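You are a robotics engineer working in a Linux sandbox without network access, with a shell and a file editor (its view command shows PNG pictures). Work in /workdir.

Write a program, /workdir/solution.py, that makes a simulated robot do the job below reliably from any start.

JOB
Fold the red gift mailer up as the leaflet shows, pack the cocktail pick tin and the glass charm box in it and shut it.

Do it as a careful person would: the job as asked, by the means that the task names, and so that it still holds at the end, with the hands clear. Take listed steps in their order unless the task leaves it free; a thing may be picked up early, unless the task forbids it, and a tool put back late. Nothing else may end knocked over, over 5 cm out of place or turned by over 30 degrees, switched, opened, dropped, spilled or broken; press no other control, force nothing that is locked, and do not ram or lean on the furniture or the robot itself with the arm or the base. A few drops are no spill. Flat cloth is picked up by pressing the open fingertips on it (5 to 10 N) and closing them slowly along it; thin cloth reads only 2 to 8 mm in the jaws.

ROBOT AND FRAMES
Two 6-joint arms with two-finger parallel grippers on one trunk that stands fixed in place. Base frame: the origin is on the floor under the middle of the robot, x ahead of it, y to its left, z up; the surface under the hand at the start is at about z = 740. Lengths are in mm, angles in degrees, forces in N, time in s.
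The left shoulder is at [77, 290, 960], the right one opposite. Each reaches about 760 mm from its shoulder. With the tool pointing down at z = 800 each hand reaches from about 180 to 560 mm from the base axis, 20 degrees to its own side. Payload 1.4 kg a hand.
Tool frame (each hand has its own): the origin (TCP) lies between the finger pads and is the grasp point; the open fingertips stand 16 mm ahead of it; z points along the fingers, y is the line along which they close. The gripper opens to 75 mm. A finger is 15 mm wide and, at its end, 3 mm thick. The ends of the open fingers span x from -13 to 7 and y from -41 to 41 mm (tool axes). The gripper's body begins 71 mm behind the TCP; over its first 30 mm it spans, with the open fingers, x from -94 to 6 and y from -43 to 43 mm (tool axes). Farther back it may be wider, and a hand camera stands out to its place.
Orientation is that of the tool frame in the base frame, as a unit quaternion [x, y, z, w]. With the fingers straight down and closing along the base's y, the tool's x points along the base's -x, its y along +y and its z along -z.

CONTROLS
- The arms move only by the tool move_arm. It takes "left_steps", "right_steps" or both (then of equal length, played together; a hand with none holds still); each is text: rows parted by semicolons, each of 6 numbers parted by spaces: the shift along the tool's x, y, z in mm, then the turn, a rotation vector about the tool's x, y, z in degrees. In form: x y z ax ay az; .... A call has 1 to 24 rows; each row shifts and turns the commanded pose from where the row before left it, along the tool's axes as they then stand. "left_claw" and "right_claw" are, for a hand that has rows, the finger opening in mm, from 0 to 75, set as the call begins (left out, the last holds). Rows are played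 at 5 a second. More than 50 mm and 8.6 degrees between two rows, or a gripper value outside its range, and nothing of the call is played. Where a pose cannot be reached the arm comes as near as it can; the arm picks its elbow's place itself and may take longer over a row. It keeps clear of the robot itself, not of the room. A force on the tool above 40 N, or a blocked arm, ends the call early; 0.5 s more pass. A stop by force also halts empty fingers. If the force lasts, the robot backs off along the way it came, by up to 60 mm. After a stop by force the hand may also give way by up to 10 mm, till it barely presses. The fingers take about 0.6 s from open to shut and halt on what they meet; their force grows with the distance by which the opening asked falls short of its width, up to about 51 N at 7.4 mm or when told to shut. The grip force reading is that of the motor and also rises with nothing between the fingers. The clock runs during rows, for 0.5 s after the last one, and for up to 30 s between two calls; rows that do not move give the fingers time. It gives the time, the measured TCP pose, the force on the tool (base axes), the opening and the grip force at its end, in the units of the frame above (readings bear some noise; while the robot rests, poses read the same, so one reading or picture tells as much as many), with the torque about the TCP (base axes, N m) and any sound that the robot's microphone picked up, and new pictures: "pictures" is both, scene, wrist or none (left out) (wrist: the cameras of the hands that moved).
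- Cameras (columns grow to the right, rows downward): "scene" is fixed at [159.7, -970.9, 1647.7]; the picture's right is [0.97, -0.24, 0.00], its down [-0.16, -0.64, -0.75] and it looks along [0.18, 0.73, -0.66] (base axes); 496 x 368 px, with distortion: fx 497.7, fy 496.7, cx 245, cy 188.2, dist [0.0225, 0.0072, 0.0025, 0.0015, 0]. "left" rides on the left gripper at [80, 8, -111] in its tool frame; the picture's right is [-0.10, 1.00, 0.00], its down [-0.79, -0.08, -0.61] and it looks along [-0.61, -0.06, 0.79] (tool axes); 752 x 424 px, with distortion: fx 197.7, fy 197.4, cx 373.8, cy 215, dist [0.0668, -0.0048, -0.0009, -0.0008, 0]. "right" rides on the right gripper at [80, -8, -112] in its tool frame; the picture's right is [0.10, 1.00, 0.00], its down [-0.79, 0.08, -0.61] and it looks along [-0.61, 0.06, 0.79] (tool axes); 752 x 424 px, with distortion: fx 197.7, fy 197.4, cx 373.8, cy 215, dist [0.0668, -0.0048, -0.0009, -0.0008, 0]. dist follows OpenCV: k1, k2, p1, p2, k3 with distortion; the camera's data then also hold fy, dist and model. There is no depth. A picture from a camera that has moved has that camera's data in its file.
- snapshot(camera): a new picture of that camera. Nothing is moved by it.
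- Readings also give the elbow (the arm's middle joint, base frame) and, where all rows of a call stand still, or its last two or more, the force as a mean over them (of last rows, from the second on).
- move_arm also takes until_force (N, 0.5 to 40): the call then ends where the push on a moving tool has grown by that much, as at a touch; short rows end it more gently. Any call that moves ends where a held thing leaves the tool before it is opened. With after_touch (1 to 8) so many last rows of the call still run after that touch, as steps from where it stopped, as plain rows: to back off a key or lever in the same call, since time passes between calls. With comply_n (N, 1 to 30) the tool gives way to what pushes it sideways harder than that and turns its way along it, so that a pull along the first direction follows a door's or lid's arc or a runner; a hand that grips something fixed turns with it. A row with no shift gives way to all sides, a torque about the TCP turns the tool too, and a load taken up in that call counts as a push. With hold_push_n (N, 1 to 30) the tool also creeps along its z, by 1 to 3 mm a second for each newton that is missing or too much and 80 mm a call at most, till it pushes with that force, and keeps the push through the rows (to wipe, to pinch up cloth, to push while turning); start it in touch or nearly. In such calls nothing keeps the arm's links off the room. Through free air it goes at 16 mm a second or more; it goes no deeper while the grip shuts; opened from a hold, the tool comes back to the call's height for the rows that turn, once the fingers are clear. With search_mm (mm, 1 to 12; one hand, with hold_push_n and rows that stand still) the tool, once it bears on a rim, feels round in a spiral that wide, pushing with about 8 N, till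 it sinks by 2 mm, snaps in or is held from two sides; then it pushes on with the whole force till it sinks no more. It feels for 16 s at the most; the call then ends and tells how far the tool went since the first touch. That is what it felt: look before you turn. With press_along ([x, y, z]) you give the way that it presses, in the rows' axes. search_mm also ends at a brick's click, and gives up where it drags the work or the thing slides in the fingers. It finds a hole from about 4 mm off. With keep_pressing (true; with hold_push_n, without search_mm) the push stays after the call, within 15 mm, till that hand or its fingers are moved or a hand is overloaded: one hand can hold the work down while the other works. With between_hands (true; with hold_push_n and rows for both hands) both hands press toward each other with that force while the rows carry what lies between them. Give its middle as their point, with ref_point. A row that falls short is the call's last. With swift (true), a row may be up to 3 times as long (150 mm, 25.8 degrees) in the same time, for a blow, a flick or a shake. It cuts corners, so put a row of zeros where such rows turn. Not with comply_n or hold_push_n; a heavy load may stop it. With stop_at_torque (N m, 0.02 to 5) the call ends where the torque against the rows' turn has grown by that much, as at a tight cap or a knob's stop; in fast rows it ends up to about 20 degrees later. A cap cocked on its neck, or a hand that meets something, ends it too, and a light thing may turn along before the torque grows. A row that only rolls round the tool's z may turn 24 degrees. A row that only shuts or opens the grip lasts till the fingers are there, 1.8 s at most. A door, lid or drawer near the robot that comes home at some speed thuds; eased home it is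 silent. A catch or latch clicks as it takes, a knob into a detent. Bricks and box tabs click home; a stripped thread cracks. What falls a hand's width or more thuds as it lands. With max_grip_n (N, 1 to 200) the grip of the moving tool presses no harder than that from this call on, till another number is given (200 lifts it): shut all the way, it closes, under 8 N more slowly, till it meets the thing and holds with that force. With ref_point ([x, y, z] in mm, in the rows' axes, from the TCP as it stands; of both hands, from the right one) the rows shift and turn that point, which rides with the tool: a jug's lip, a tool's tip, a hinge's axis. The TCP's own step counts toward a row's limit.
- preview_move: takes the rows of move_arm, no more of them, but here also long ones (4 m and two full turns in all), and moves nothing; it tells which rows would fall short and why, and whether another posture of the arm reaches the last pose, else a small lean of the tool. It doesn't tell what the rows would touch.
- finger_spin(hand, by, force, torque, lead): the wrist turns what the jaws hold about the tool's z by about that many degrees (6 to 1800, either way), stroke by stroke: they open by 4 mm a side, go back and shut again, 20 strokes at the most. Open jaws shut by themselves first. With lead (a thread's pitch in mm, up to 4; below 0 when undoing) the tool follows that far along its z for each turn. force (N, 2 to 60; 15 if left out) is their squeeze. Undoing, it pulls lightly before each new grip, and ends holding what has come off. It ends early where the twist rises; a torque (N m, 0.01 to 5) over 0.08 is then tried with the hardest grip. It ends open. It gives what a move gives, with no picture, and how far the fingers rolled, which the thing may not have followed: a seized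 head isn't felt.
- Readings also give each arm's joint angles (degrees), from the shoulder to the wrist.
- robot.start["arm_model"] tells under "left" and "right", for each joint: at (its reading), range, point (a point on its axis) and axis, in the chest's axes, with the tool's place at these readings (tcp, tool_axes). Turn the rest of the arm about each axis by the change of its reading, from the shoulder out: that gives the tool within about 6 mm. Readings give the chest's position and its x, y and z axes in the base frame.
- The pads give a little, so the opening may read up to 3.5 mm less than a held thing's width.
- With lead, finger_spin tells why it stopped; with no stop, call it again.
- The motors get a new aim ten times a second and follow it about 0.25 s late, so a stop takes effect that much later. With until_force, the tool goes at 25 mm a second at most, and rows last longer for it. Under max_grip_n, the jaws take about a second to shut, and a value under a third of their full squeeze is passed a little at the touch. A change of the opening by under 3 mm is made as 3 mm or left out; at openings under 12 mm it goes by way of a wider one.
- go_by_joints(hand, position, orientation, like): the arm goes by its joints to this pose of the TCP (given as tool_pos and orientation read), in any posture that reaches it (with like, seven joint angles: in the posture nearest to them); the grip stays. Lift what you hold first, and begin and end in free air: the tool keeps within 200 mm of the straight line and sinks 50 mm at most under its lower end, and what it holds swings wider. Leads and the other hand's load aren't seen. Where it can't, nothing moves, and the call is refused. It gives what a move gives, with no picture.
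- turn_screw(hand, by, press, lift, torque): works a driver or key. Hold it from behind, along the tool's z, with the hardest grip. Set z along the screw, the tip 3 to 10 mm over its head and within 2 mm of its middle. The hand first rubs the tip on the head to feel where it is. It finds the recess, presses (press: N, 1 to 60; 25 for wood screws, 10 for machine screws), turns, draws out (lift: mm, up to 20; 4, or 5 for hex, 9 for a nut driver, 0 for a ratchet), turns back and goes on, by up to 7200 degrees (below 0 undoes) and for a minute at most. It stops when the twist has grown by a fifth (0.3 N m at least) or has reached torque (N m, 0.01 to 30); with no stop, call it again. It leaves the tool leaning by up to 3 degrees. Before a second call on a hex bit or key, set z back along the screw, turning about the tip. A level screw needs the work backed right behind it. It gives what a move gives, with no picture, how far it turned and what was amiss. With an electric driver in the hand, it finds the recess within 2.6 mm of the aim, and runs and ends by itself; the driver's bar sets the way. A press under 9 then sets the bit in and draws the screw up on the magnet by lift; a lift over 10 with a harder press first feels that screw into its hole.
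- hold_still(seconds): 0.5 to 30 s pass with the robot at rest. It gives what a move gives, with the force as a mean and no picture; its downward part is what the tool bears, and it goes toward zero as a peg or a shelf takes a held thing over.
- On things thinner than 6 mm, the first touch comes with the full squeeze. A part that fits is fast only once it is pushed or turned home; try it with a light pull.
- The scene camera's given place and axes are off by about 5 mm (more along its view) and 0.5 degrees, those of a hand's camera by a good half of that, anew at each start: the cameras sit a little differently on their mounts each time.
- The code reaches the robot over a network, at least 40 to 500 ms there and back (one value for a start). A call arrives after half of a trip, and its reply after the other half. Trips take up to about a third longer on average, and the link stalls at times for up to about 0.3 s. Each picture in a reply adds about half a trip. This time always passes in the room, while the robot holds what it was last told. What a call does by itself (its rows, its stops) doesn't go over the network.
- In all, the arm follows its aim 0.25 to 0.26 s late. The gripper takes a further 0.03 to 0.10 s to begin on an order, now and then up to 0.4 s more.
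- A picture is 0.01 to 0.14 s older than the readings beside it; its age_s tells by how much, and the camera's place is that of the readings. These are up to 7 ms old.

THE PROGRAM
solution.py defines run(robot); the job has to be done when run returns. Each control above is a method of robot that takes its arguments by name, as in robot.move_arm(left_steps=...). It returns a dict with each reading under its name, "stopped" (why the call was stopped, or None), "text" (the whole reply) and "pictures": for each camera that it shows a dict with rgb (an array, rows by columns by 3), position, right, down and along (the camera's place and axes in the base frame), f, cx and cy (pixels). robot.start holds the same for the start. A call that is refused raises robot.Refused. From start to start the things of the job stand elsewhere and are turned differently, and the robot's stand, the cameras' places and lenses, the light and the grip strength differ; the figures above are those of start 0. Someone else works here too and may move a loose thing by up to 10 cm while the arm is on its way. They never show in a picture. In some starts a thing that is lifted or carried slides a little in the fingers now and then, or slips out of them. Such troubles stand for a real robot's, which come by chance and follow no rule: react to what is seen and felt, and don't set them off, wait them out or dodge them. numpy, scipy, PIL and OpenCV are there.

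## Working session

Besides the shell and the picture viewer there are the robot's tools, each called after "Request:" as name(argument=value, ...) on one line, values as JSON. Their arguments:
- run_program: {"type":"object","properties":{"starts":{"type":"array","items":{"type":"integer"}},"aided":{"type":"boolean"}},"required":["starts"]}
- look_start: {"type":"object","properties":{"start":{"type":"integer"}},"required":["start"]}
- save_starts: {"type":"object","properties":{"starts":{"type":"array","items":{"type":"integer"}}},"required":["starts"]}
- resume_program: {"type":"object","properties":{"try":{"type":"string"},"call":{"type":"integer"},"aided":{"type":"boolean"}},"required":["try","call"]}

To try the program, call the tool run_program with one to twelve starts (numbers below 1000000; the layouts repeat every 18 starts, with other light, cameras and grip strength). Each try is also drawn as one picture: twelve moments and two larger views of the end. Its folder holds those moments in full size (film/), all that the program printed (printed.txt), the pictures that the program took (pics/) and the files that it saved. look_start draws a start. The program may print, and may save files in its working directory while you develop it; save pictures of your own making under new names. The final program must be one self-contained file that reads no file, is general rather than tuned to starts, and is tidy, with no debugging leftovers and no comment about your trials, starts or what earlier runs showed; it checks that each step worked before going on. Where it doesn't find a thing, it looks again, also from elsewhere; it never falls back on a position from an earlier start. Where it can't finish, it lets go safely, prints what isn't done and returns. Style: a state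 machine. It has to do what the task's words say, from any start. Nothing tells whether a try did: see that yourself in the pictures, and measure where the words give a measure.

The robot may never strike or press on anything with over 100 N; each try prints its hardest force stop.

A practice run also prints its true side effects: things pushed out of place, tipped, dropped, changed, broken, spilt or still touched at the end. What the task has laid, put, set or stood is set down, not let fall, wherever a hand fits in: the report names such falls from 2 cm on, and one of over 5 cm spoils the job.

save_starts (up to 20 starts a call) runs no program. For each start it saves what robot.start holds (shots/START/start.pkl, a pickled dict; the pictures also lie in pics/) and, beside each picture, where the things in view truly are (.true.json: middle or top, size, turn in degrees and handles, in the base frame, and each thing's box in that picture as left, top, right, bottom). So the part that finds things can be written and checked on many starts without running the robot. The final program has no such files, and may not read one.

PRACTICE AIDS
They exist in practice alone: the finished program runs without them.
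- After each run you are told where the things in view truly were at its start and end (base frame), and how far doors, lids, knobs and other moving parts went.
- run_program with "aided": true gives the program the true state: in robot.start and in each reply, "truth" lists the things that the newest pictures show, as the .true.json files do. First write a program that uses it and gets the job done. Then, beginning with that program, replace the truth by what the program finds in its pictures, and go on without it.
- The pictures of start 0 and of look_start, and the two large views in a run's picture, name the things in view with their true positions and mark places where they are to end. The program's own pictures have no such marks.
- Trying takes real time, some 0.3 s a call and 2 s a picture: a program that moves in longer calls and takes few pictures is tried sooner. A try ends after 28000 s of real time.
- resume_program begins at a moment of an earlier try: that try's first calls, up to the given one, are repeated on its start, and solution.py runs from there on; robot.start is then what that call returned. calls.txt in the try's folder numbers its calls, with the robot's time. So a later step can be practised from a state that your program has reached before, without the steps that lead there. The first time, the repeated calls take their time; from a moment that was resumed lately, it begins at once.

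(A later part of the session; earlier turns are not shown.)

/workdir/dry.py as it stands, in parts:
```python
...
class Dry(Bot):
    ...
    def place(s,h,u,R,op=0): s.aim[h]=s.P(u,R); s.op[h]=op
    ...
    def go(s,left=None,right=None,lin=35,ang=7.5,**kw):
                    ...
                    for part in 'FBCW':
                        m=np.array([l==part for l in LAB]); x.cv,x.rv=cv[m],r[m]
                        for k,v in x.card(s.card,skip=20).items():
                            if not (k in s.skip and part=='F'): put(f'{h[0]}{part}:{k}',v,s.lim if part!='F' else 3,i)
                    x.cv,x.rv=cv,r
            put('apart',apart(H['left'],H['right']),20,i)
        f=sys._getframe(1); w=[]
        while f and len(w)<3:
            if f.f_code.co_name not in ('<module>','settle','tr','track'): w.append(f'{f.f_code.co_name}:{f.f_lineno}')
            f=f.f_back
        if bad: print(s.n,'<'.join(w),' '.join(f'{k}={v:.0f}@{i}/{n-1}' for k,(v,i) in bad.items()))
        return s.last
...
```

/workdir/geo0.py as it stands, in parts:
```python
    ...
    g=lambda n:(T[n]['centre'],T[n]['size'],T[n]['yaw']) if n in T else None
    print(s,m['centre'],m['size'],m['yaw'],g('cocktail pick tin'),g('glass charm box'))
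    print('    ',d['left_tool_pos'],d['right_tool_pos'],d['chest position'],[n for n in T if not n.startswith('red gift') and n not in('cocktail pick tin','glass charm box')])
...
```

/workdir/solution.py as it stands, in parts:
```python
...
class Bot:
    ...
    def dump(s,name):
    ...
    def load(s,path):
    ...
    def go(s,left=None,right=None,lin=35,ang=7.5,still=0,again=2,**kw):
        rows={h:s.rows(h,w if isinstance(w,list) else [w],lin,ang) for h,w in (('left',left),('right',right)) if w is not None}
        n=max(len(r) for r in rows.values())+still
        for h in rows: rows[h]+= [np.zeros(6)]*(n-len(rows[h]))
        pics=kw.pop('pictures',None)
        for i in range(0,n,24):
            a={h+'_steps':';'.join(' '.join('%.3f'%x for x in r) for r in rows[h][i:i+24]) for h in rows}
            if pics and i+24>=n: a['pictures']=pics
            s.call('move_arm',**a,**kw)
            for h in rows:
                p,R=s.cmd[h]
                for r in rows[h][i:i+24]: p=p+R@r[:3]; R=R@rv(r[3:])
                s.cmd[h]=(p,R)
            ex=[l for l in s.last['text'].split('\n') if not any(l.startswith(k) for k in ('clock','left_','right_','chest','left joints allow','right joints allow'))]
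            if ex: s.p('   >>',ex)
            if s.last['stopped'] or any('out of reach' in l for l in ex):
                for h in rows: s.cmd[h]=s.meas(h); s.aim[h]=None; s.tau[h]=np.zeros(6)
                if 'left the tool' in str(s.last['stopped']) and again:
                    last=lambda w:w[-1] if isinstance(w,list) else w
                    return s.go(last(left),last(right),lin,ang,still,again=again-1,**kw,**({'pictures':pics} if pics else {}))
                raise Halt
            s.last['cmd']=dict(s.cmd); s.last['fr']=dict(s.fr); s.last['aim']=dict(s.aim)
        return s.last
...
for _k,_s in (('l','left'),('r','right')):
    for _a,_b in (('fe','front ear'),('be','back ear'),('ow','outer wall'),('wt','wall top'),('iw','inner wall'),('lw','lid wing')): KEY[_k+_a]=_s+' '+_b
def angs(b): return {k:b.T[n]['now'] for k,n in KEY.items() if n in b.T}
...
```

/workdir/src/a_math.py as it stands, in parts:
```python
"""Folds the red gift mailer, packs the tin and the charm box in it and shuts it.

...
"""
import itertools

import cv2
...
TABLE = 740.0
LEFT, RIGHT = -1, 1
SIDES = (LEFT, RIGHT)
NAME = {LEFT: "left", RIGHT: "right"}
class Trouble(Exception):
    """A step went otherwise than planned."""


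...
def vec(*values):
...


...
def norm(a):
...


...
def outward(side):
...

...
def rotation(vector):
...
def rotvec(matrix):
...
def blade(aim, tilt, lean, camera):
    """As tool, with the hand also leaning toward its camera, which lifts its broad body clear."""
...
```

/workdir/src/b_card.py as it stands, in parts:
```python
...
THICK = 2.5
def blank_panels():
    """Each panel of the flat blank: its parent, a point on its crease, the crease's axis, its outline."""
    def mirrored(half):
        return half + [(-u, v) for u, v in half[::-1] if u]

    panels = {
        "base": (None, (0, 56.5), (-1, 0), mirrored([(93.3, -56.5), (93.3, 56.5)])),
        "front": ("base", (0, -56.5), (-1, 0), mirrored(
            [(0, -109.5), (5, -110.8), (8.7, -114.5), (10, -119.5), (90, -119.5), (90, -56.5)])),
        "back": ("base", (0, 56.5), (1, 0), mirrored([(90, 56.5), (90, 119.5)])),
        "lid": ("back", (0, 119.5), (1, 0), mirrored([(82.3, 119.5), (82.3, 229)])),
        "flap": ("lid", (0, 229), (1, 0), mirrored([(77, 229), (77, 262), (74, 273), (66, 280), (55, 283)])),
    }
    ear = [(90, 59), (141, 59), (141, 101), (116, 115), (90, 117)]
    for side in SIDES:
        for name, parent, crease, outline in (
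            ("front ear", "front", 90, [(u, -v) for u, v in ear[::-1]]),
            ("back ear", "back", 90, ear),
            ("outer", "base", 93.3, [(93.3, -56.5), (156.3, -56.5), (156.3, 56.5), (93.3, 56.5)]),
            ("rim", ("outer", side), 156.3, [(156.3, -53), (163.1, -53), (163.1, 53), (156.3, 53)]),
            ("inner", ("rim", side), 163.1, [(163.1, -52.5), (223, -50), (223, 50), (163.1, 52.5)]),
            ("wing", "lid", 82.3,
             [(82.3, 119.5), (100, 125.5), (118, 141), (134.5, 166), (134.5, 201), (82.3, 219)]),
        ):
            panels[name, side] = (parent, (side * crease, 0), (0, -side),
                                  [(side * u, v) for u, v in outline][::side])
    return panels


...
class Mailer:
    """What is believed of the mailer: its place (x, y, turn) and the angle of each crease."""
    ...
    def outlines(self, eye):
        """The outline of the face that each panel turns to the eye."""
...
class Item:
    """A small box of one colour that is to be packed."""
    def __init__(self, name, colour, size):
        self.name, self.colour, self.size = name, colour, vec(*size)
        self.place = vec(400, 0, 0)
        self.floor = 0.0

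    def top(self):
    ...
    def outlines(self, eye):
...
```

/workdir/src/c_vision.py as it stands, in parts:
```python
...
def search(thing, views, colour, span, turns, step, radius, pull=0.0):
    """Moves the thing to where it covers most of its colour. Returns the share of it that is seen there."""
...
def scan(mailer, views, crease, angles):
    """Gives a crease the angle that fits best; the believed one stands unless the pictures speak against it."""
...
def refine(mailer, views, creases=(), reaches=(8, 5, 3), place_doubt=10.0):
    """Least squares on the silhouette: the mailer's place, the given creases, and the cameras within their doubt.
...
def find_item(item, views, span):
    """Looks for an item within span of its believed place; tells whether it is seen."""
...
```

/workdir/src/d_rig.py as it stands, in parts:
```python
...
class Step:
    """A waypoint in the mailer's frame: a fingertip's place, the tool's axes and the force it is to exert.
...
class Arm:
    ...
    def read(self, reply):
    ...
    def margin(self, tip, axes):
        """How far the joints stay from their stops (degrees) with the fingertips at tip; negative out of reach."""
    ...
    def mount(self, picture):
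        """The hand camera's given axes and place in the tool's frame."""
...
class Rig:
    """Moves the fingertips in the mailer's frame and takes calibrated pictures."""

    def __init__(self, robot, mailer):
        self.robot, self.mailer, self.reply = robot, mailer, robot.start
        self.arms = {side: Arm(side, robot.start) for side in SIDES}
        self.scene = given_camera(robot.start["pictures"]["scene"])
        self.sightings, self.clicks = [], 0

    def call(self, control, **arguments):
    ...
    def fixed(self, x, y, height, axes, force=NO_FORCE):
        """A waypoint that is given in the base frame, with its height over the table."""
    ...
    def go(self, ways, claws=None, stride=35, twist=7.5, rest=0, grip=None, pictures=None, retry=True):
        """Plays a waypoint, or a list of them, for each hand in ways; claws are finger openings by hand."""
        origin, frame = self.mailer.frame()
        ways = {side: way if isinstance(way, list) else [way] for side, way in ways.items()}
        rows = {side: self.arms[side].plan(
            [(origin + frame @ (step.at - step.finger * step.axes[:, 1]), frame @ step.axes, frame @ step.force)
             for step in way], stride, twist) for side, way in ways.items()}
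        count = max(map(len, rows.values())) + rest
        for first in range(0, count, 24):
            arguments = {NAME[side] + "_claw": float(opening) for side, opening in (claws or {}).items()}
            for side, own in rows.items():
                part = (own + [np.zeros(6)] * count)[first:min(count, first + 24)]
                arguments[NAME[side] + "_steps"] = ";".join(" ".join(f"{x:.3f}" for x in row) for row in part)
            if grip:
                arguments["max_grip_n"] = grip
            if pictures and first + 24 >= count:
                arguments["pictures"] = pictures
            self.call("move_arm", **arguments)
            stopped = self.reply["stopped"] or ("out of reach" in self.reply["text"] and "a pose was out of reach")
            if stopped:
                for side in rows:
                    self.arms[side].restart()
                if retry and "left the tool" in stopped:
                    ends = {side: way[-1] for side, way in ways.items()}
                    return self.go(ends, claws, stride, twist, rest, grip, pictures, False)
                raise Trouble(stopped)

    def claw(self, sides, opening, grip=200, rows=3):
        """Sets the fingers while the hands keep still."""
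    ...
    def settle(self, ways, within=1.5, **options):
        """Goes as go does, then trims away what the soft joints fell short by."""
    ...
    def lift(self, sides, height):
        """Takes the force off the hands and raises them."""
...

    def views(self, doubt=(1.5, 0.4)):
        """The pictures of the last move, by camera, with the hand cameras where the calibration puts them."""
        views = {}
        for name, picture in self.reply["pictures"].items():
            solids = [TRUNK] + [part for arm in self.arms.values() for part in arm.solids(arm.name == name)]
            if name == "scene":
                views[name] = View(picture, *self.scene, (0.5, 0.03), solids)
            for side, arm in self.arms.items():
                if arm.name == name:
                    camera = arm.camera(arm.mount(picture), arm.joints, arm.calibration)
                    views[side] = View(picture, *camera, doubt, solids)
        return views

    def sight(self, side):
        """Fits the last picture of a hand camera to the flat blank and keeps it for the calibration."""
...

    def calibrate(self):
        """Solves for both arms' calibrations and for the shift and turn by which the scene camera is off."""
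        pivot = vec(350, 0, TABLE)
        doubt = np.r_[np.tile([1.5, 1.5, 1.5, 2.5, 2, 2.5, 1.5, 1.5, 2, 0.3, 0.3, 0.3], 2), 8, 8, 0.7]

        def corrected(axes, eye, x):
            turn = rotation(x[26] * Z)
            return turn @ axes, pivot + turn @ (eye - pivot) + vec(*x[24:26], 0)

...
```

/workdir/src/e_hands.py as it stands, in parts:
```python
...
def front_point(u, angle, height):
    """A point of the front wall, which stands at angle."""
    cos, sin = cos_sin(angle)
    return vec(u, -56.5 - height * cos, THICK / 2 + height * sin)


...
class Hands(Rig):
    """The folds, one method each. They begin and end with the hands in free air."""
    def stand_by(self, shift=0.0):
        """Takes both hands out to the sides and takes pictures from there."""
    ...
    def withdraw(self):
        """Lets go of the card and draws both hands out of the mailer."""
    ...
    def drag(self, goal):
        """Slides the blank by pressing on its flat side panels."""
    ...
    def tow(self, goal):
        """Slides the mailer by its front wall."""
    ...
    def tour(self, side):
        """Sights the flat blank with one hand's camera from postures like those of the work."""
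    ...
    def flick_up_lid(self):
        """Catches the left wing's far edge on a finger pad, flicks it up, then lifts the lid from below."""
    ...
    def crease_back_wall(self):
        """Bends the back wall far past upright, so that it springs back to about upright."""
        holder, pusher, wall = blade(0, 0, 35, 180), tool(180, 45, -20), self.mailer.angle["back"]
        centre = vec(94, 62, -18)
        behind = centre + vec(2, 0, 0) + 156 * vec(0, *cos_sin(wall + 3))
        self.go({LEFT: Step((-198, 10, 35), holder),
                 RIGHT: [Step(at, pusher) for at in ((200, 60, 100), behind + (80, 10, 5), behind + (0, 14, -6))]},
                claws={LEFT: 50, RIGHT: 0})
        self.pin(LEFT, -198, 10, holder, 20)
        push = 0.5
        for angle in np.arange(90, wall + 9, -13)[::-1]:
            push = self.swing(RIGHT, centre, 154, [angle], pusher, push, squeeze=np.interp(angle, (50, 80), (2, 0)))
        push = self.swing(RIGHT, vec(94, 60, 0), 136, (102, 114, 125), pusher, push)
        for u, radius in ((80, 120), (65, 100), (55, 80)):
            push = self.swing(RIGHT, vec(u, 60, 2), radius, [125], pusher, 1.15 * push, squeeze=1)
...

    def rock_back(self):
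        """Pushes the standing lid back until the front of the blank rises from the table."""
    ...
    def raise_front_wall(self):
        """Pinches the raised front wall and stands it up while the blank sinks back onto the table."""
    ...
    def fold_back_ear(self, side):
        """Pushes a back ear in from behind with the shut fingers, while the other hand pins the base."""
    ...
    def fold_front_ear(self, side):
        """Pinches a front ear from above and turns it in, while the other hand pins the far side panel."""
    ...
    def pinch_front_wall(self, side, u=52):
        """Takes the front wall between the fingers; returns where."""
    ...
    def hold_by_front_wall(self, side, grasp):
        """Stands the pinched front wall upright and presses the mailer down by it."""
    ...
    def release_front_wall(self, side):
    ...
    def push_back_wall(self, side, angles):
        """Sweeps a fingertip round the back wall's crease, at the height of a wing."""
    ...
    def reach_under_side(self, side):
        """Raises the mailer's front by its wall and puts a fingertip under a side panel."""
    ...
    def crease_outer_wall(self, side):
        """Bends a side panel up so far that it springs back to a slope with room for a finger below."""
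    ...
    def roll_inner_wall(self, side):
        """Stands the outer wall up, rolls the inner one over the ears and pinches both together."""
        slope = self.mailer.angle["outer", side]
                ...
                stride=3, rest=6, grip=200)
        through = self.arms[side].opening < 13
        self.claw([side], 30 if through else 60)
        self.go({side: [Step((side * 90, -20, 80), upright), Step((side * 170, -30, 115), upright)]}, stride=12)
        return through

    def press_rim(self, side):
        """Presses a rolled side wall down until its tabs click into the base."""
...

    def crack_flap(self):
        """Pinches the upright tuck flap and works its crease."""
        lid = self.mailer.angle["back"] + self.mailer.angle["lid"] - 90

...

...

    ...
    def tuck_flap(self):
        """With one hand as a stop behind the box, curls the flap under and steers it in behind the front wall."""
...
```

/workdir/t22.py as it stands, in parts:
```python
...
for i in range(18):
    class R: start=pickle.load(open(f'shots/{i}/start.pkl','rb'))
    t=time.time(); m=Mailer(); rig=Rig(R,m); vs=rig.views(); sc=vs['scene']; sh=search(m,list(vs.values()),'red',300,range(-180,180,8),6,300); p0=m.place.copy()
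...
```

```bash
cd /workdir; python3 - <<'E'
s=open('src/e_hands.py').read()
s=s.replace('''        through = self.arms[side].opening < 13
        self.claw([side], 30 if through else 60)
''','''        through, clicks = self.arms[side].opening < 13, self.clicks
        if through:
            self.claw([side], 0, grip=3, rows=4)
            for force in (6, 12):
                if self.clicks == clicks:
                    self.go({side: Step(self.tip(side), upright, -force * Z)}, rest=2)
            self.go({side: Step(self.tip(side), upright)})
        self.claw([side], 30 if through else 60)
''')
s=s.replace('''    def crack_flap(self):''','''    def grasp_of(self, item):
        """The nearer hand, and its lean and heading that suit the arm best for taking an item across its width."""
        side, tip = LEFT if item.place[1] > 0 else RIGHT, vec(*item.place[:2], TABLE + item.floor)

        def comfort(option):
            margins = [self.arms[side].margin(tip + height * Z, blade(0, 0, *option)) for height in (5, 75)]
            return min(*margins, 25) - abs(option[0]) / 2

        return side, *max(itertools.product((0, 15, -15, 28, -28), item.place[2] + vec(0, 180)), key=comfort)

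    def pick(self, item):
        """Takes an item after a close look at it. Returns the hand, its lean and its height over the item's foot."""
        def over(height):
            return self.fixed(*item.place[:2], item.floor + height, blade(0, 0, lean, camera))

        for _ in range(4):
            side, lean, camera = self.grasp_of(item)
            believed = item.place.copy()
            self.go({side: over(85)}, claws={side: 75}, rest=2, grip=200, pictures="wrist")
            if not find_item(item, [self.views()[side]], 130):
                raise Trouble(f"the {item.name} is not where it was")
            DEV.item(self, item)  #D
            if norm((item.place - believed)[:2]) < 20:
                break
        camera += (item.place[2] - camera + 90) % 180 - 90
        self.settle({side: over(34)})
        self.settle({side: over(6)}, stride=10)
        self.claw([side], 0, grip=12, rows=7)
        height = self.tip(side)[2] - item.floor
        if height > 13 or not self.holds(side, item):
            raise Trouble(f"the fingers missed the {item.name}")
        return side, lean, height

    def holds(self, side, item):
        return abs(self.arms[side].opening - item.size[1] + 1) < 5

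    def carry(self, side, item, way, **options):
        self.go({side: way}, retry=False, **options)
        if not self.holds(side, item):
            raise Trouble(f"the {item.name} slipped out of the fingers")

    def set_down(self, side, item, at, axes):
        """Lowers a held item until it rests and opens the fingers."""
        self.settle({side: Step(at + 12 * Z, axes)}, stride=15, retry=False)
        self.carry(side, item, Step(at, axes, -2 * Z), stride=4, rest=2)
        self.go({side: Step(self.tip(side), axes)})
        self.claw([side], min(75, item.size[1] + 10))

    def park(self, item):
        """Moves an item out of the way, close over the table."""
        side, lean, height = self.pick(item)
        outline, y = np.vstack(self.mailer.outlines(Z)), -side * 350
        while np.linalg.norm(outline[:, :2] - (400, y), axis=1).min() < 75:
            y -= side * 20
        spot = self.fixed(400, y, height, blade(0, 0, lean, -side * 90))
        self.carry(side, item, [Step(self.tip(side) + 14 * Z, self.axes(side)), Step(spot.at + 14 * Z, spot.axes)],
                   stride=20)
        item.place, item.floor = vec(400, y, 90), 0.0
        self.set_down(side, item, spot.at, spot.axes)
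        self.lift([side], 80)

    def stow(self, item, v, floor):
        """Lays an item in the box; the hand tilts a little to keep clear of the lid."""
        side, lean, height = self.pick(item)
        axes = blade(90, 12, lean, outward(side))
        self.carry(side, item, [Step(self.tip(side) * (1, 1, 0) + 94 * Z, self.axes(side)),
                                Step((side * 170, -10, 94), axes)], stride=25)
        self.carry(side, item, [Step((0, v - 16, 94), axes), Step((0, v - 8, 60), axes)], stride=25)
        origin, frame = self.mailer.frame()
        item.place, item.floor = np.r_[(origin + v * frame[:, 1])[:2], self.mailer.place[2]], floor
        self.set_down(side, item, vec(0, v, floor + height + item.size[1] / 10), axes)
        self.go({side: [Step((0, v - 16, 100), axes), Step((side * 170, -20, 125), axes)]}, stride=20)

    def crack_flap(self):''')
open('src/e_hands.py','w').write(s)
s=open('src/a_math.py').read()
s=s.replace('import itertools\n','import collections\nimport itertools\n')
s=s.replace('''    """A step went otherwise than planned."""
''','''    """A step went otherwise than planned; the hands withdraw and the state begins anew."""


class Failure(Exception):
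    """The job cannot be finished."""
''')
open('src/a_math.py','w').write(s)
E
cat > src/f_job.py <<'E'
# ------------------------------------------------------- the state machine

MAIN_CREASES = ["back", "lid", "flap", "front"]


class Job:
    """Each state tests whether its step is done. If so it returns the next state; if not it acts and looks."""

    def __init__(self, robot):
        self.mailer = Mailer()
        self.angle = self.mailer.angle
        self.hands = Hands(robot, self.mailer)
        self.items = [Item("cocktail pick tin", "green", (115, 42, 18)), Item("glass charm box", "blue", (85, 52, 20))]
        self.packed, self.locked = [], []
        self.tries = collections.Counter()
        self.doubtful = []

    def run(self):
        state = self.find_blank
        state = DEV.begin(self, state)  #D
        try:
            while state:
                DEV.enter(self, state)  #D
                try:
                    state = state()
                except Trouble as trouble:
                    print(f"{state.__name__}: {trouble}")
                    self.recover()
        except Failure as failure:
            print(f"Not done: {failure} (state {state.__name__}; the steps after it are not done either).")
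            self.clear_hands()
        else:
            print("The mailer is folded, packed and shut.")

    def attempt(self, what, most, expected=None):
        """Counts a try, and notes the creases that it is to change with the angles expected of them."""
        self.tries[what] += 1
        if self.tries[what] > most:
            raise Failure(f"could not {what}")
        self.doubtful = expected or {}

    def clear_hands(self):
        for _ in range(3):
            try:
                return self.hands.withdraw()
            except Trouble as trouble:
                print(f"withdrawing: {trouble}")

    def recover(self):
        while True:
            self.attempt("get on after repeated troubles", 12, self.doubtful)
            self.clear_hands()
            try:
                return self.look()
            except Trouble as trouble:
                print(f"looking: {trouble}")

    # ---- seeing

    def look(self):
        """Finds the mailer's place and folds anew, from other places if need be, and the loose items."""
        self.angle.update(self.doubtful, base=0.0)
        for shift in (0, 50, -40):
            self.hands.stand_by(shift)
            views = list(self.hands.views().values())
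            DEV.before(self)  #D
            seen = self.fit(views)
            seen = DEV.after(self, seen)  #D
            if seen:
                break
        else:
            raise Failure("the mailer is not to be seen")
        self.doubtful = {}
        for item in self.items:
            if item not in self.packed:
                item.seen = find_item(item, views, 130) or find_item(item, views, 600)

    def fit(self, views):
        search(self.mailer, views, "red", 120, range(-30, 31, 5), 4, 300, pull=0.001)
        for _ in range(2):
            for crease in self.doubtful:
                scan(self.mailer, views, crease, range(0, 121, 6))
        creases = MAIN_CREASES + [crease for crease in self.doubtful if crease not in MAIN_CREASES]
        return refine(self.mailer, views, creases if self.angle["back"] > 3 or self.doubtful else ())[0] > 0.6

    def glance(self, creases=()):
        """Corrects the belief by the pictures of the last move, with the hands still at work."""
        DEV.before(self)  #D
        refine(self.mailer, list(self.hands.views((3, 1.5)).values()), creases, (10, 6, 4, 3), 5)
        DEV.after(self, True)  #D

    def locate(self, item):
        """Makes sure that an item is in view, looking from other places if it is not."""
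        for shift in (60, -50, 120):
            if not item.seen:
                self.hands.stand_by(shift)
                item.floor = 0.0
                item.seen = find_item(item, list(self.hands.views().values()), 600)
        if not item.seen:
            raise Failure(f"the {item.name} is not to be seen")

    # ---- making room

    def make_ready(self, x, slack):
        """Clears the work place and brings the mailer to it, square and x from the robot. Tells if it acted."""
        for item in self.items:
            if item not in self.packed and item.seen and (abs(item.top()[:, 1]).min() < 270
                                                          or self.hands.grasp_of(item)[1]):
                self.attempt(f"move the {item.name} aside", 5)
                self.hands.park(item)
                self.look()
                return True
        goal = vec(x, 0, -90)
        if (abs(self.mailer.place - goal) < slack).all():
            return False
        self.attempt("bring the mailer to its place", 14)
        if max(self.angle["outer", side] for side in SIDES) > 10:
            self.hands.tow(goal)
        else:
            self.hands.drag(goal)
        self.look()
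        return True

    # ---- the states, in the leaflet's order

    def find_blank(self):
        """Finds the blank in the scene picture and takes it as the mark for all three cameras."""
        self.attempt("find the blank", 4)
        if self.tries["find the blank"] > 1:
            self.hands.stand_by(40 * self.tries["find the blank"])
        views = self.hands.views()
        search(self.mailer, list(views.values()), "red", 300, range(-180, 180, 8), 6, 300)
        scene = views["scene"]
        scene.doubt = np.repeat((6, 0.5), 3)
        if refine(self.mailer, [scene], reaches=(10, 6, 4, 3), place_doubt=50)[0] < 0.7:
            return self.find_blank
        self.hands.scene = scene.axes, scene.eye
        self.hands.sight_both()
        self.hands.stand_by()
        if self.hands.blank_unmoved():
            self.hands.sight_both()
        self.hands.calibrate()
        self.look()
        for item in self.items:
            self.locate(item)
        return self.calibrate

    def calibrate(self):
        if self.make_ready(278, (10, 20, 5)):
            return self.calibrate
        self.attempt("calibrate the arms", 3)
        earlier = list(self.hands.sightings)
        for side in SIDES:
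            self.hands.tour(side)
        self.hands.stand_by()
        if not self.hands.blank_unmoved():
            self.hands.sightings = earlier
            self.look()
            return self.calibrate
        self.hands.sight_both()
        self.hands.calibrate()
        self.look()
        return self.lift_back_wall

    def lift_back_wall(self):
        if self.angle["back"] > 15:
            return self.crease_back_wall
        if not self.make_ready(278, (14, 25, 6)):
            self.attempt("lift the back wall", 6, {"back": 30, "lid": 2})
            self.hands.flick_up_lid()
            self.look()
        return self.lift_back_wall

    def crease_back_wall(self):
        if self.angle["back"] > 70:
            return self.lift_front_wall
        if not self.make_ready(350, (14, 25, 6)):
            self.attempt("stand the back wall up", 3, {"back": 84, "lid": 4})
            self.hands.crease_back_wall()
            self.look()
        return self.crease_back_wall

    def lift_front_wall(self):
        if self.angle["front"] > 28:
            return self.crease_front_wall
        if not self.make_ready(392, (16, 25, 6)):
            self.attempt("lift the front wall", 4, {"front": 46, "back": 67})
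            self.hands.rock_back()
            self.angle.update(base=25, back=70)
            self.glance(["base", "back", "lid"])
            self.hands.raise_front_wall()
            self.look()
        return self.lift_front_wall

    def crease_front_wall(self):
        if self.angle["front"] > 75:
            return self.fold_ears
        if not self.make_ready(395, (25, 35, 9)):
            self.attempt("stand the front wall up", 3, {"front": 84})
            self.hands.crease_front_wall()
            self.look()
        return self.crease_front_wall

    def fold_ears(self):
        flat = [(ear, side) for ear in ("back ear", "front ear") for side in (RIGHT, LEFT)
                if self.angle[ear, side] < 60]
        if not flat:
            return self.lift_outer_walls
        if not self.make_ready(395, (25, 35, 9)):
            ear, side = flat[0]
            self.attempt(f"fold the {NAME[side]} {ear} in", 3, {flat[0]: 83})
            if ear == "back ear":
                self.hands.fold_back_ear(side)
            else:
                self.hands.fold_front_ear(side)
            self.look()
        return self.fold_ears

    def lift_outer_walls(self):
        flat = [side for side in (RIGHT, LEFT) if self.angle["outer", side] < 13]
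        if not flat:
            return self.lock_side_walls
        if not self.make_ready(400, (28, 40, 10)):
            side = flat[0]
            self.attempt(f"lift the {NAME[side]} outer wall", 4, {("outer", side): 22})
            self.hands.reach_under_side(side)
            self.hands.crease_outer_wall(side)
            self.look()
        return self.lift_outer_walls

    def lock_side_walls(self):
        loose = [side for side in (RIGHT, LEFT) if side not in self.locked]
        if not loose:
            return self.pack
        side = loose[0]
        if self.angle["outer", side] < 13:
            return self.lift_outer_walls
        if self.make_ready(400, (28, 40, 10)):
            return self.lock_side_walls
        rolled = {("outer", side): 90, ("rim", side): 85, ("inner", side): 95, "back": 88, "front": 90}
        clicks = self.hands.clicks
        if self.angle["outer", side] < 78:
            self.attempt(f"roll the {NAME[side]} inner wall in", 4, rolled)
            self.hands.hold_by_front_wall(-side, self.hands.pinch_front_wall(-side))
            self.hands.push_back_wall(side, (108, 86, 104) if self.locked else (56, 70, 82, 93, 78))
            self.hands.take_pictures()
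            self.glance(["back", "lid", "front"])
            self.hands.roll_inner_wall(side)
            self.hands.release_front_wall(-side)
        else:
            self.attempt(f"lock the {NAME[side]} inner wall", 3, rolled)
            self.hands.press_rim(side)
        self.look()
        if self.hands.clicks > clicks and self.angle["outer", side] > 78:
            self.locked.append(side)
        return self.lock_side_walls

    def pack(self):
        loose = [item for item in self.items if item not in self.packed]
        if not loose:
            return self.tuck_wings
        item = loose[0]
        self.locate(item)
        origin, frame = self.mailer.frame()
        if (abs((item.top() - origin) @ frame)[:, :2] < (92, 62)).all():
            self.packed.append(item)
        elif not self.make_ready(400, (28, 40, 10)):
            self.attempt(f"pack the {item.name}", 5)
            self.hands.stow(item, 12 - 4 * len(self.packed), THICK + sum(other.size[2] for other in self.packed))
            self.look()
        return self.pack

    def tuck_wings(self):
        if self.angle["lid"] > 36:
            return self.shut_lid
        if self.make_ready(400, (28, 40, 10)):
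            return self.tuck_wings
        if self.angle["flap"] < 7:
            self.attempt("bend the tuck flap", 3, {"flap": 13})
            self.hands.crack_flap()
        else:
            self.attempt("tuck the wings in", 4, {"lid": 50, "flap": 19, ("wing", LEFT): 88, ("wing", RIGHT): 88})
            self.hands.tuck_wings()
        self.look()
        return self.tuck_wings

    def shut_lid(self):
        if self.angle["lid"] > 85:
            return None
        if self.angle["lid"] < 36:
            return self.tuck_wings
        self.attempt("shut the lid", 5, {"lid": 90, "flap": 90})
        self.hands.tuck_flap()
        self.look()
        return self.shut_lid


def run(robot):
    Job(robot).run()
E
python3 - <<'E'
s=open('/workdir/src/d_rig.py').read()
s=s.replace('''    def calibrate(self):''','''    def sight_both(self):
        for side in SIDES:
            self.sight(side)

    def blank_unmoved(self):
        """Tells from the last scene picture whether the blank still lies where it is believed to."""
        believed = self.mailer.place
        share = refine(self.mailer, [self.views()["scene"]], reaches=(6, 4, 3))[0]
        moved, self.mailer.place = abs(self.mailer.place - believed), believed
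        return share > 0.6 and (moved < (4, 4, 1.2)).all()

    def calibrate(self):''')
s=s.replace('''    def views(self, doubt''','''    def take_pictures(self):
        still = "0 0 0 0 0 0"
        self.call("move_arm", left_steps=still, right_steps=still, pictures="both")

    def views(self, doubt''')
open('/workdir/src/d_rig.py','w').write(s)
s=open('/workdir/src/b_card.py').read()
s=s.replace("        self.floor = 0.0\n","        self.floor, self.seen = 0.0, False\n")
open('/workdir/src/b_card.py','w').write(s)
E
cat > src/z_dev.py <<'E'
import pickle, sys, os, time, traceback
np.set_printoptions(precision=1, suppress=True, linewidth=250)
TN={'front':'front wall','back':'back wall','lid':'lid','flap':'tuck flap'}
for _s in SIDES:
    for _a,_b in (('front ear','front ear'),('back ear','back ear'),('outer','outer wall'),('rim','wall top'),('inner','inner wall'),('wing','lid wing')): TN[_a,_s]=NAME[_s]+' '+_b
SH={k:({'front':'fw','back':'bw','lid':'l','flap':'tf'}[k] if isinstance(k,str) else NAME[k[1]][0]+{'front ear':'fe','back ear':'be','outer':'ow','rim':'wt','inner':'iw','wing':'lw'}[k[0]]) for k in TN}
class DEV:
    n=0; T={}; shown={}; out=None; RESUME={}; STOP=None; OVERRIDE=True; KEEP=True; job=None
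    @staticmethod
    def log(*a):
        if DEV.out is None: DEV.out=open('out.txt','w')
        print(*a,file=DEV.out,flush=True)
    @staticmethod
    def take(r):
        for t in r.get('truth',[]): DEV.T[t['name'].replace('red gift mailer ','')]=dict(t,n=DEV.n)
    @staticmethod
    def tang(fresh=True): return {k:DEV.T[n]['now'] for k,n in TN.items() if n in DEV.T and (DEV.T[n]['n']==DEV.n or not fresh)}
    @staticmethod
    def tplace():
        m=DEV.T.get('red gift mailer'); return None if m is None or m['n']!=DEV.n else vec(*m['centre'][:2],m['yaw'])
    @staticmethod
    def called(rig,control,args):
        DEV.n+=1; DEV.take(rig.reply); f=sys._getframe(2); w=[]
        while f and f.f_code.co_name!='run':
            if f.f_code.co_name not in ('go','call','settle','track','<dictcomp>'): w.append(f'{f.f_code.co_name}:{f.f_lineno}')
            f=f.f_back
        o=f"{DEV.n} {'<'.join(w[:2] if w[0].split(':')[0] in ('claw','lift','swing','pin','wait','slide','carry') else w[:1])}"; org,fr=rig.mailer.frame()
        for s,a in rig.arms.items():
            if a.name+'_steps' in args or control!='move_arm':
                t=rig.tip(s); o+=' %s(%.0f %.0f %.0f)e(%.0f %.0f %.0f)o%.0f'%(a.name[0].upper(),*t,*(t-fr.T@(a.aim[0]-org)),a.opening)
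        for k,v in DEV.tang().items():
            if abs(v-DEV.shown.get(k,0))>=2.5: o+=' %s=%.0f'%(SH[k],v); DEV.shown[k]=v
        p=DEV.tplace()
        if p is not None:
            m=DEV.T['red gift mailer']; o+=' M(%.0f %.0f y%.0f%s)'%(*(fr.T@vec(*(p-rig.mailer.place)[:2],0))[:2],p[2]-rig.mailer.place[2],' t%d'%m['tilt'] if m['tilt'] else '')
        ex=[l for l in rig.reply['text'].split('\n') if l and not l.startswith(('clock','left_','right_','chest','left joints allow','right joints allow'))]
        DEV.log(o.replace('-0 ','0 ').replace('-0)','0)'),*(['>>',ex] if ex else []))
    @staticmethod
    def state(job):
        h=job.hands
        return dict(mailer=vars(job.mailer),items=[vars(i) for i in job.items],packed=[job.items.index(i) for i in job.packed],
            job={k:v for k,v in vars(job).items() if k not in ('mailer','angle','hands','items','packed')},
            hands={k:v for k,v in vars(h).items() if k not in ('robot','mailer','reply','arms')},arms={s:vars(a) for s,a in h.arms.items()},n=DEV.n,T=DEV.T,clock=h.reply['clock'])
    @staticmethod
    def restore(job,d):
        job.mailer.place=d['mailer']['place']; job.angle.update(d['mailer']['angle'])
        for i,v in zip(job.items,d['items']): vars(i).update(v)
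        job.packed=[job.items[i] for i in d['packed']]; vars(job).update(d['job']); vars(job.hands).update(d['hands'])
        for s,a in job.hands.arms.items(): vars(a).update(d['arms'][s])
        DEV.n=d['n']; DEV.T=d['T']
    @staticmethod
    def begin(job,state):
        DEV.job=job; DEV.t0=time.time(); DEV.take(job.hands.reply)
        if DEV.RESUME:
            d=pickle.load(open(DEV.RESUME['file'],'rb')); DEV.restore(job,d); DEV.log('resumed',DEV.RESUME,d['clock'],job.hands.reply['clock']); job.tries.clear()
            return getattr(job,DEV.RESUME.get('state') or d['state'])
        return state
    @staticmethod
    def enter(job,state):
        pickle.dump(dict(DEV.state(job),state=state.__name__),open(f'st_{DEV.n}.pkl','wb'))
        DEV.log(f'=== {DEV.n} {state.__name__} t={job.hands.reply["clock"]:.0f} real={time.time()-DEV.t0:.0f}',job.mailer.place,' '.join('%s=%.0f'%(SH[k],v) for k,v in DEV.tang(False).items() if abs(v)>2))
        if state.__name__==DEV.STOP: raise Failure('dev stop')
    @staticmethod
    def sighted(rig,side,view,share):
        a=rig.arms[side]; ax,eye=a.camera(a.mount(rig.reply['pictures'][a.name]),a.joints,a.calibration)
        DEV.log('  sight',a.name,'%.2f'%share,view.eye-eye,rotvec(view.axes@ax.T))
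    @staticmethod
    def item(rig,item):
        t=DEV.T.get(item.name)
        if t and t['n']==DEV.n: DEV.log('  item',item.name,item.place,'err',item.place[:2]-t['centre'][:2],'%.0f'%((item.place[2]-t['yaw']+90)%180-90))
    @staticmethod
    def before(job):
        if DEV.KEEP: pickle.dump(dict(DEV.state(job),reply=job.hands.reply,kind=sys._getframe(1).f_code.co_name,creases=sys._getframe(1).f_locals.get('creases')),open(f'look_{DEV.n}.pkl','wb'))
    @staticmethod
    def after(job,seen):
        p=DEV.tplace(); ta=DEV.tang(); m=job.mailer
        if p is None: DEV.log('  LOOK',seen,m.place,' '.join('%s=%.0f'%(SH[k],v) for k,v in m.angle.items() if k in SH and abs(v)>2)); return seen
        e=m.place-p; bad={k:v for k,v in ta.items() if abs(m.angle[k]-v)>4}
        DEV.log('  LOOK',seen,'err',e,' '.join('%s=%.0f/%.0f'%(SH[k],m.angle[k],v) for k,v in bad.items()),'base %.0f/%d'%(m.angle['base'],DEV.T['red gift mailer']['tilt']) if m.angle['base'] else '')
        if DEV.OVERRIDE:
            if (abs(e)>(12,12,4)).any() and not m.angle['base']: m.place=p; DEV.log('  OVERRIDE place')
            for k,v in bad.items():
                if abs(m.angle[k]-v)>6: m.angle[k]=v
            return True
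        return seen
_run=run
def run(robot):
    try: _run(robot)
    except Exception: DEV.log(traceback.format_exc()); print(traceback.format_exc())
E
cat > build.py <<'E'
"""build.py [final | key=value ...]"""
import sys,glob
final='final' in sys.argv; out=''
for f in sorted(glob.glob('/workdir/src/[a-f]_*.py')): out+=open(f).read().rstrip('\n')+'\n\n\n'
if final: out='\n'.join(l for l in out.split('\n') if not l.endswith('#D')).rstrip('\n')+'\n'
else:
    out+=open('/workdir/src/z_dev.py').read(); a=dict(x.split('=',1) for x in sys.argv[1:])
    if 'from' in a:
        r,n=a.pop('from').split(':'); out+=f"DEV.RESUME=dict(file={glob.glob(f'/workdir/runs/{r}*')[0]+f'/st_{n}.pkl'!r},state={a.pop('state',None)!r})\n"
    if 'stop' in a: out+=f"DEV.STOP={a.pop('stop')!r}\n"
    if 'extra' in a: out+=open(a.pop('extra')).read()
    for k,v in a.items(): out+=f'DEV.{k.upper()}={v}\n'
open('/workdir/solution.py','w').write(out); compile(out,'solution','exec'); print(out.count('\n'),'lines')
E
python3 build.py; python3 -c "
import pickle,numpy as np
np.set_printoptions(precision=0,suppress=True,linewidth=200)
d=pickle.load(open('leaf.pkl','rb')); print(type(d)); print(d if not isinstance(d,(list,dict)) else [(k,d[k]) for k in (d if isinstance(d,dict) else range(len(d)))][:3])"; grep -l leaf.pkl *.py
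```

```text
1697 lines
<class 'dict'>
[]
t19.py
```

```bash
cd /workdir; cat > dry2.py <<'E'
"""Dry run of the new Hands: perfect tracking; prints tight clearances."""
import sys,types,pickle,glob
O={}; exec(open('plan.py').read(),O)
for f in sorted(glob.glob('src/[a-f]_*.py')): exec(compile(open(f).read(),f,'exec'))
exec(compile(open('src/z_dev.py').read(),'z','exec'))
DEV.log=lambda *a:None; DEV.item=lambda *a:None
LAB=np.array(['B']*18+['C']*12+['F']*(2*len(O['FV']))+['W']*7)
INV={v:k for k,v in SH.items()}
def find_item(*a): return True
class Dry(Hands):
    def __init__(s,i=10):
        s.start=pickle.load(open(f'shots/{i}/start.pkl','rb')); Hands.__init__(s,types.SimpleNamespace(start=s.start),Mailer()); s.recs=[]; s.width=None
    def call(s,c,**a):
        for sd,arm in s.arms.items():
            arm.opening=a.get(arm.name+'_claw',arm.opening)
            if s.width and arm.opening==0: arm.opening=s.width
        s.reply=dict(stopped=None,text='',pictures={})
    def tip(s,side,finger=0.0):
        o,fr=s.mailer.frame(); p,R,_=s.arms[side].aim; return fr.T@(p+finger*R[:,1]-o)
    def views(s,*a): return {LEFT:None,RIGHT:None}
    def sight(s,side): pass
    def go(s,ways,claws=None,stride=35,twist=7.5,**kw):
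        o,fr=s.mailer.frame(); tr={}
        s.call('x',**{NAME[k]+'_claw':v for k,v in (claws or {}).items()})
        for side,arm in s.arms.items():
            w=ways.get(side,[]); t=tr[side]=[arm.aim]
            for st in (w if isinstance(w,list) else [w]):
                p,R,F=t[-1]; p1,R1,F1=o+fr@(st.at-st.finger*st.axes[:,1]),fr@st.axes,fr@st.force; r=rotvec(R.T@R1)
                k=max(1,int(np.ceil(max(norm(p1-p)/stride,norm(r)/twist,norm(F1-F)/2.5)-.05)))
                t+=[(p+(p1-p)*i/k,R@rotation(r*i/k),F+(F1-F)*i/k) for i in range(1,k+1)]
            arm.aim=t[-1]
        f=sys._getframe(1); w=[]
        while f and len(w)<2:
            if f.f_code.co_name not in ('<module>','settle','track','stage','<lambda>'): w.append(f'{f.f_code.co_name}:{f.f_lineno}')
            f=f.f_back
        s.recs.append(('<'.join(w),tr,s.mailer.place.copy(),{k:a.opening for k,a in s.arms.items()}))
    def card(s,**k):
        for a,v in k.items(): s.mailer.angle['base' if a=='base' else INV[a]]=v
    def old(s): return {SH[k]:v for k,v in s.mailer.angle.items() if k in SH}
    def stage(s,fn,head=2,tail=2,end={},label='',quiet=False):
        s.recs=[]; c0=s.old(); fn(); s.card(**end); c1=s.old(); s.stand_by(); n=len(s.recs); out=[]
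        for j,(w,tr,pl,op) in enumerate(s.recs):
            card=c1 if j>=n-1-tail else c0 if j<head else None; bad={}; H={}; m=max(map(len,tr.values())); Q=rotation(pl[2]*Z); o=vec(*pl[:2],740)
            def put(k,v,lim,i):
                if v<lim and v<bad.get(k,(99,))[0]: bad[k]=(v,i)
            for i in range(m):
                for sd in SIDES:
                    if i<len(tr[sd]):
                        p,R,F=tr[sd][i]; h=NAME[sd][0]; H[sd]=x=O['Hand'](NAME[sd],Q.T@(p-o),Q.T@R,op[sd],0,Q.T@F,X=pl[0],Y=pl[1],yaw=pl[2])
                        if len(tr[sd])==1: continue
                        put(h+'J%d'%x.j,x.jm,12,i); put(h+':plate',x.plate,20,i); put(h+':table',x.table,5,i)
                        cw=x.cv@Q.T+o; put(h+':leaf',((575+(cw[:,2]-740)*.6-cw[:,0])*.857-x.rv).min(),15,i)
                        if card is not None:
                            cv,r=x.cv,x.rv
                            for part in 'FBCW':
                                x.cv,x.rv=cv[LAB==part],r[LAB==part]
                                for k,v in x.card(card,skip=20 if part=='F' else 0).items(): put(f'{h}{part}:{k}',v,10 if part!='F' else 3,i)
                put('apart',O['apart'](H[LEFT],H[RIGHT]),20,i)
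            if bad: out.append(f'  {j}/{n-1} {w} '+' '.join(f'{k}={v:.0f}@{i}/{m-1}' for k,(v,i) in bad.items()))
        if out or not quiet: print('##',label or s.recs[0][0]); print('\n'.join(out)) if out else None
E
cat > t24.py <<'E'
exec(open('dry2.py').read())
d=Dry(); m=d.mailer; m.place=vec(278,0,-90); d.stand_by()
d.stage(lambda:[d.tour(s) for s in SIDES],head=99)
d.stage(d.flick_up_lid,1,3,dict(bw=30,l=2))
d.stage(lambda:d.drag(vec(350,0,-90)),1,1)
d.stage(d.crease_back_wall,1,1,dict(bw=84,l=4))
d.stage(lambda:d.drag(vec(392,0,-90)),1,1)
d.stage(lambda:(d.rock_back(),d.card(base=25,bw=70),d.raise_front_wall()),1,1,dict(fw=46,bw=67))
d.stage(d.crease_front_wall,2,3,dict(fw=84))
for s in (1,-1): d.stage(lambda:d.fold_back_ear(s),1,1,{'lr'[s>0]+'be':80,'bw':69})
for s in (1,-1): d.stage(lambda:d.fold_front_ear(s),1,2,{'lr'[s>0]+'fe':86})
for s in (1,-1): d.stage(lambda:(d.reach_under_side(s),d.crease_outer_wall(s)),4,2,{'lr'[s>0]+'ow':22})
for s in (1,-1):
    k='lr'[s>0]
    d.stage(lambda:(d.hold_by_front_wall(-s,d.pinch_front_wall(-s)),d.push_back_wall(s,(108,86,104) if s<0 else (56,70,82,93,78)),d.roll_inner_wall(s),d.release_front_wall(-s)),10,3,{k+'ow':90,k+'wt':90,k+'iw':90,'bw':88,'fw':90,k+'be':90,k+'fe':90})
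    d.stage(lambda:d.press_rim(s),99,0)
for it,v,fl in ((Item('t','g',(115,42,18)),12,2.5),(Item('b','b',(85,52,20)),8,20.5)):
    it.place=vec(400,350 if v==12 else -350,90); d.width=it.size[1]; d.stage(lambda:d.stow(it,v,fl),99,0); d.width=None
d.stage(d.crack_flap,1,1,dict(tf=13))
d.stage(d.tuck_wings,1,1,dict(l=50,tf=19,llw=88,rlw=88))
d.stage(d.tuck_flap,1,1,dict(l=90,tf=90))
E
time python3 t24.py
```

```text
## tour:118
## flick_up_lid:130
  5/26 flick_up_lid:135 l:table=3@3/3
  6/26 flick_up_lid:137 l:table=3@0/14
  7/26 flick_up_lid:139 l:table=3@0/1
  8/26 flick_up_lid:147 l:table=3@0/11
  24/26 lift:277<flick_up_lid:157 rF:base=0@0/12
## drag:97
## crease_back_wall:165
  18/19 lift:277<crease_back_wall:180 lF:liw=0@0/10
## drag:97
  5/6 drag:102 lB:llw=9@0/8 rB:rlw=9@0/8
## rock_back:186
  0/11 rock_back:186 apart=19@15/17
## crease_front_wall:217
## fold_back_ear:243
## fold_back_ear:243
## fold_front_ear:268
  10/11 lift:277<fold_front_ear:279 lF:low=2@0/11 lF:lwt=-1@0/11 lF:liw=-1@0/11
## fold_front_ear:268
  10/11 lift:277<fold_front_ear:279 rF:row=2@0/11 rF:rwt=-1@0/11 rF:riw=-1@0/11
## pinch_front_wall:285<reach_under_side:327
  12/14 release_front_wall:300<crease_outer_wall:343 lF:fw=-3@0/7
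## pinch_front_wall:285<reach_under_side:327
  12/14 release_front_wall:300<crease_outer_wall:343 rF:fw=-3@0/7
## pinch_front_wall:285
  3/30 hold_by_front_wall:295 lF:fw=-3@2/2
  4/30 hold_by_front_wall:296 lF:fw=-3@0/6
  6/30 push_back_wall:313 rF:rlw=-2@5/14
  9/30 roll_inner_wall:351 rF:riw=-0@5/5
  27/30 roll_inner_wall:376 rF:l=-0@0/14 rF:rlw=-0@0/14 rB:l=6@0/14 rB:rlw=6@0/14 rW:tf=-3@0/14
  28/30 release_front_wall:300 lF:fw=-1@0/7
## press_rim:382
## pinch_front_wall:285
  3/30 hold_by_front_wall:295 rF:fw=-1@0/2
  4/30 hold_by_front_wall:296 rF:fw=-1@0/6
  6/30 push_back_wall:313 lF:llw=-2@3/11
  9/30 roll_inner_wall:351 lF:liw=-0@5/5
  27/30 roll_inner_wall:376 lF:l=-0@0/14 lF:llw=-0@0/14 lB:l=6@0/14 lB:llw=6@0/14 lW:tf=-3@0/14
  28/30 release_front_wall:300 rF:fw=-1@0/7
## press_rim:382
## pick:410<stow:455
  5/9 set_down:435<stow:462 lW:tf=4@3/3
  6/9 carry:429<set_down:436 lW:tf=3@2/3
  7/9 set_down:437<stow:462 lW:tf=3@0/1
  8/9 stow:463 lW:tf=3@0/14
## pick:410<stow:455
  3/9 carry:429<stow:457 rJ6=-66@16/28
  6/9 carry:429<set_down:436 rW:tf=8@3/3
  7/9 set_down:437<stow:462 rW:tf=8@0/1
  8/9 stow:463 rW:tf=8@0/13
## crack_flap:473
## tuck_wings:492
  4/10 tuck_wings:502 r:plate=20@4/24 rJ3=12@6/24
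  9/10 tuck_wings:512 rF:tf=-3@0/24
## tuck_flap:530
  12/23 tuck_flap:548 apart=17@3/3
  13/23 tuck_flap:548 apart=11@3/3
  14/23 tuck_flap:548 apart=11@0/2
  17/23 tuck_flap:551 apart=13@0/3
  22/23 lift:277<push_lid_home:565 rF:l=0@0/10
real	0m15.404s
user	0m15.130s
sys	0m0.169s
```

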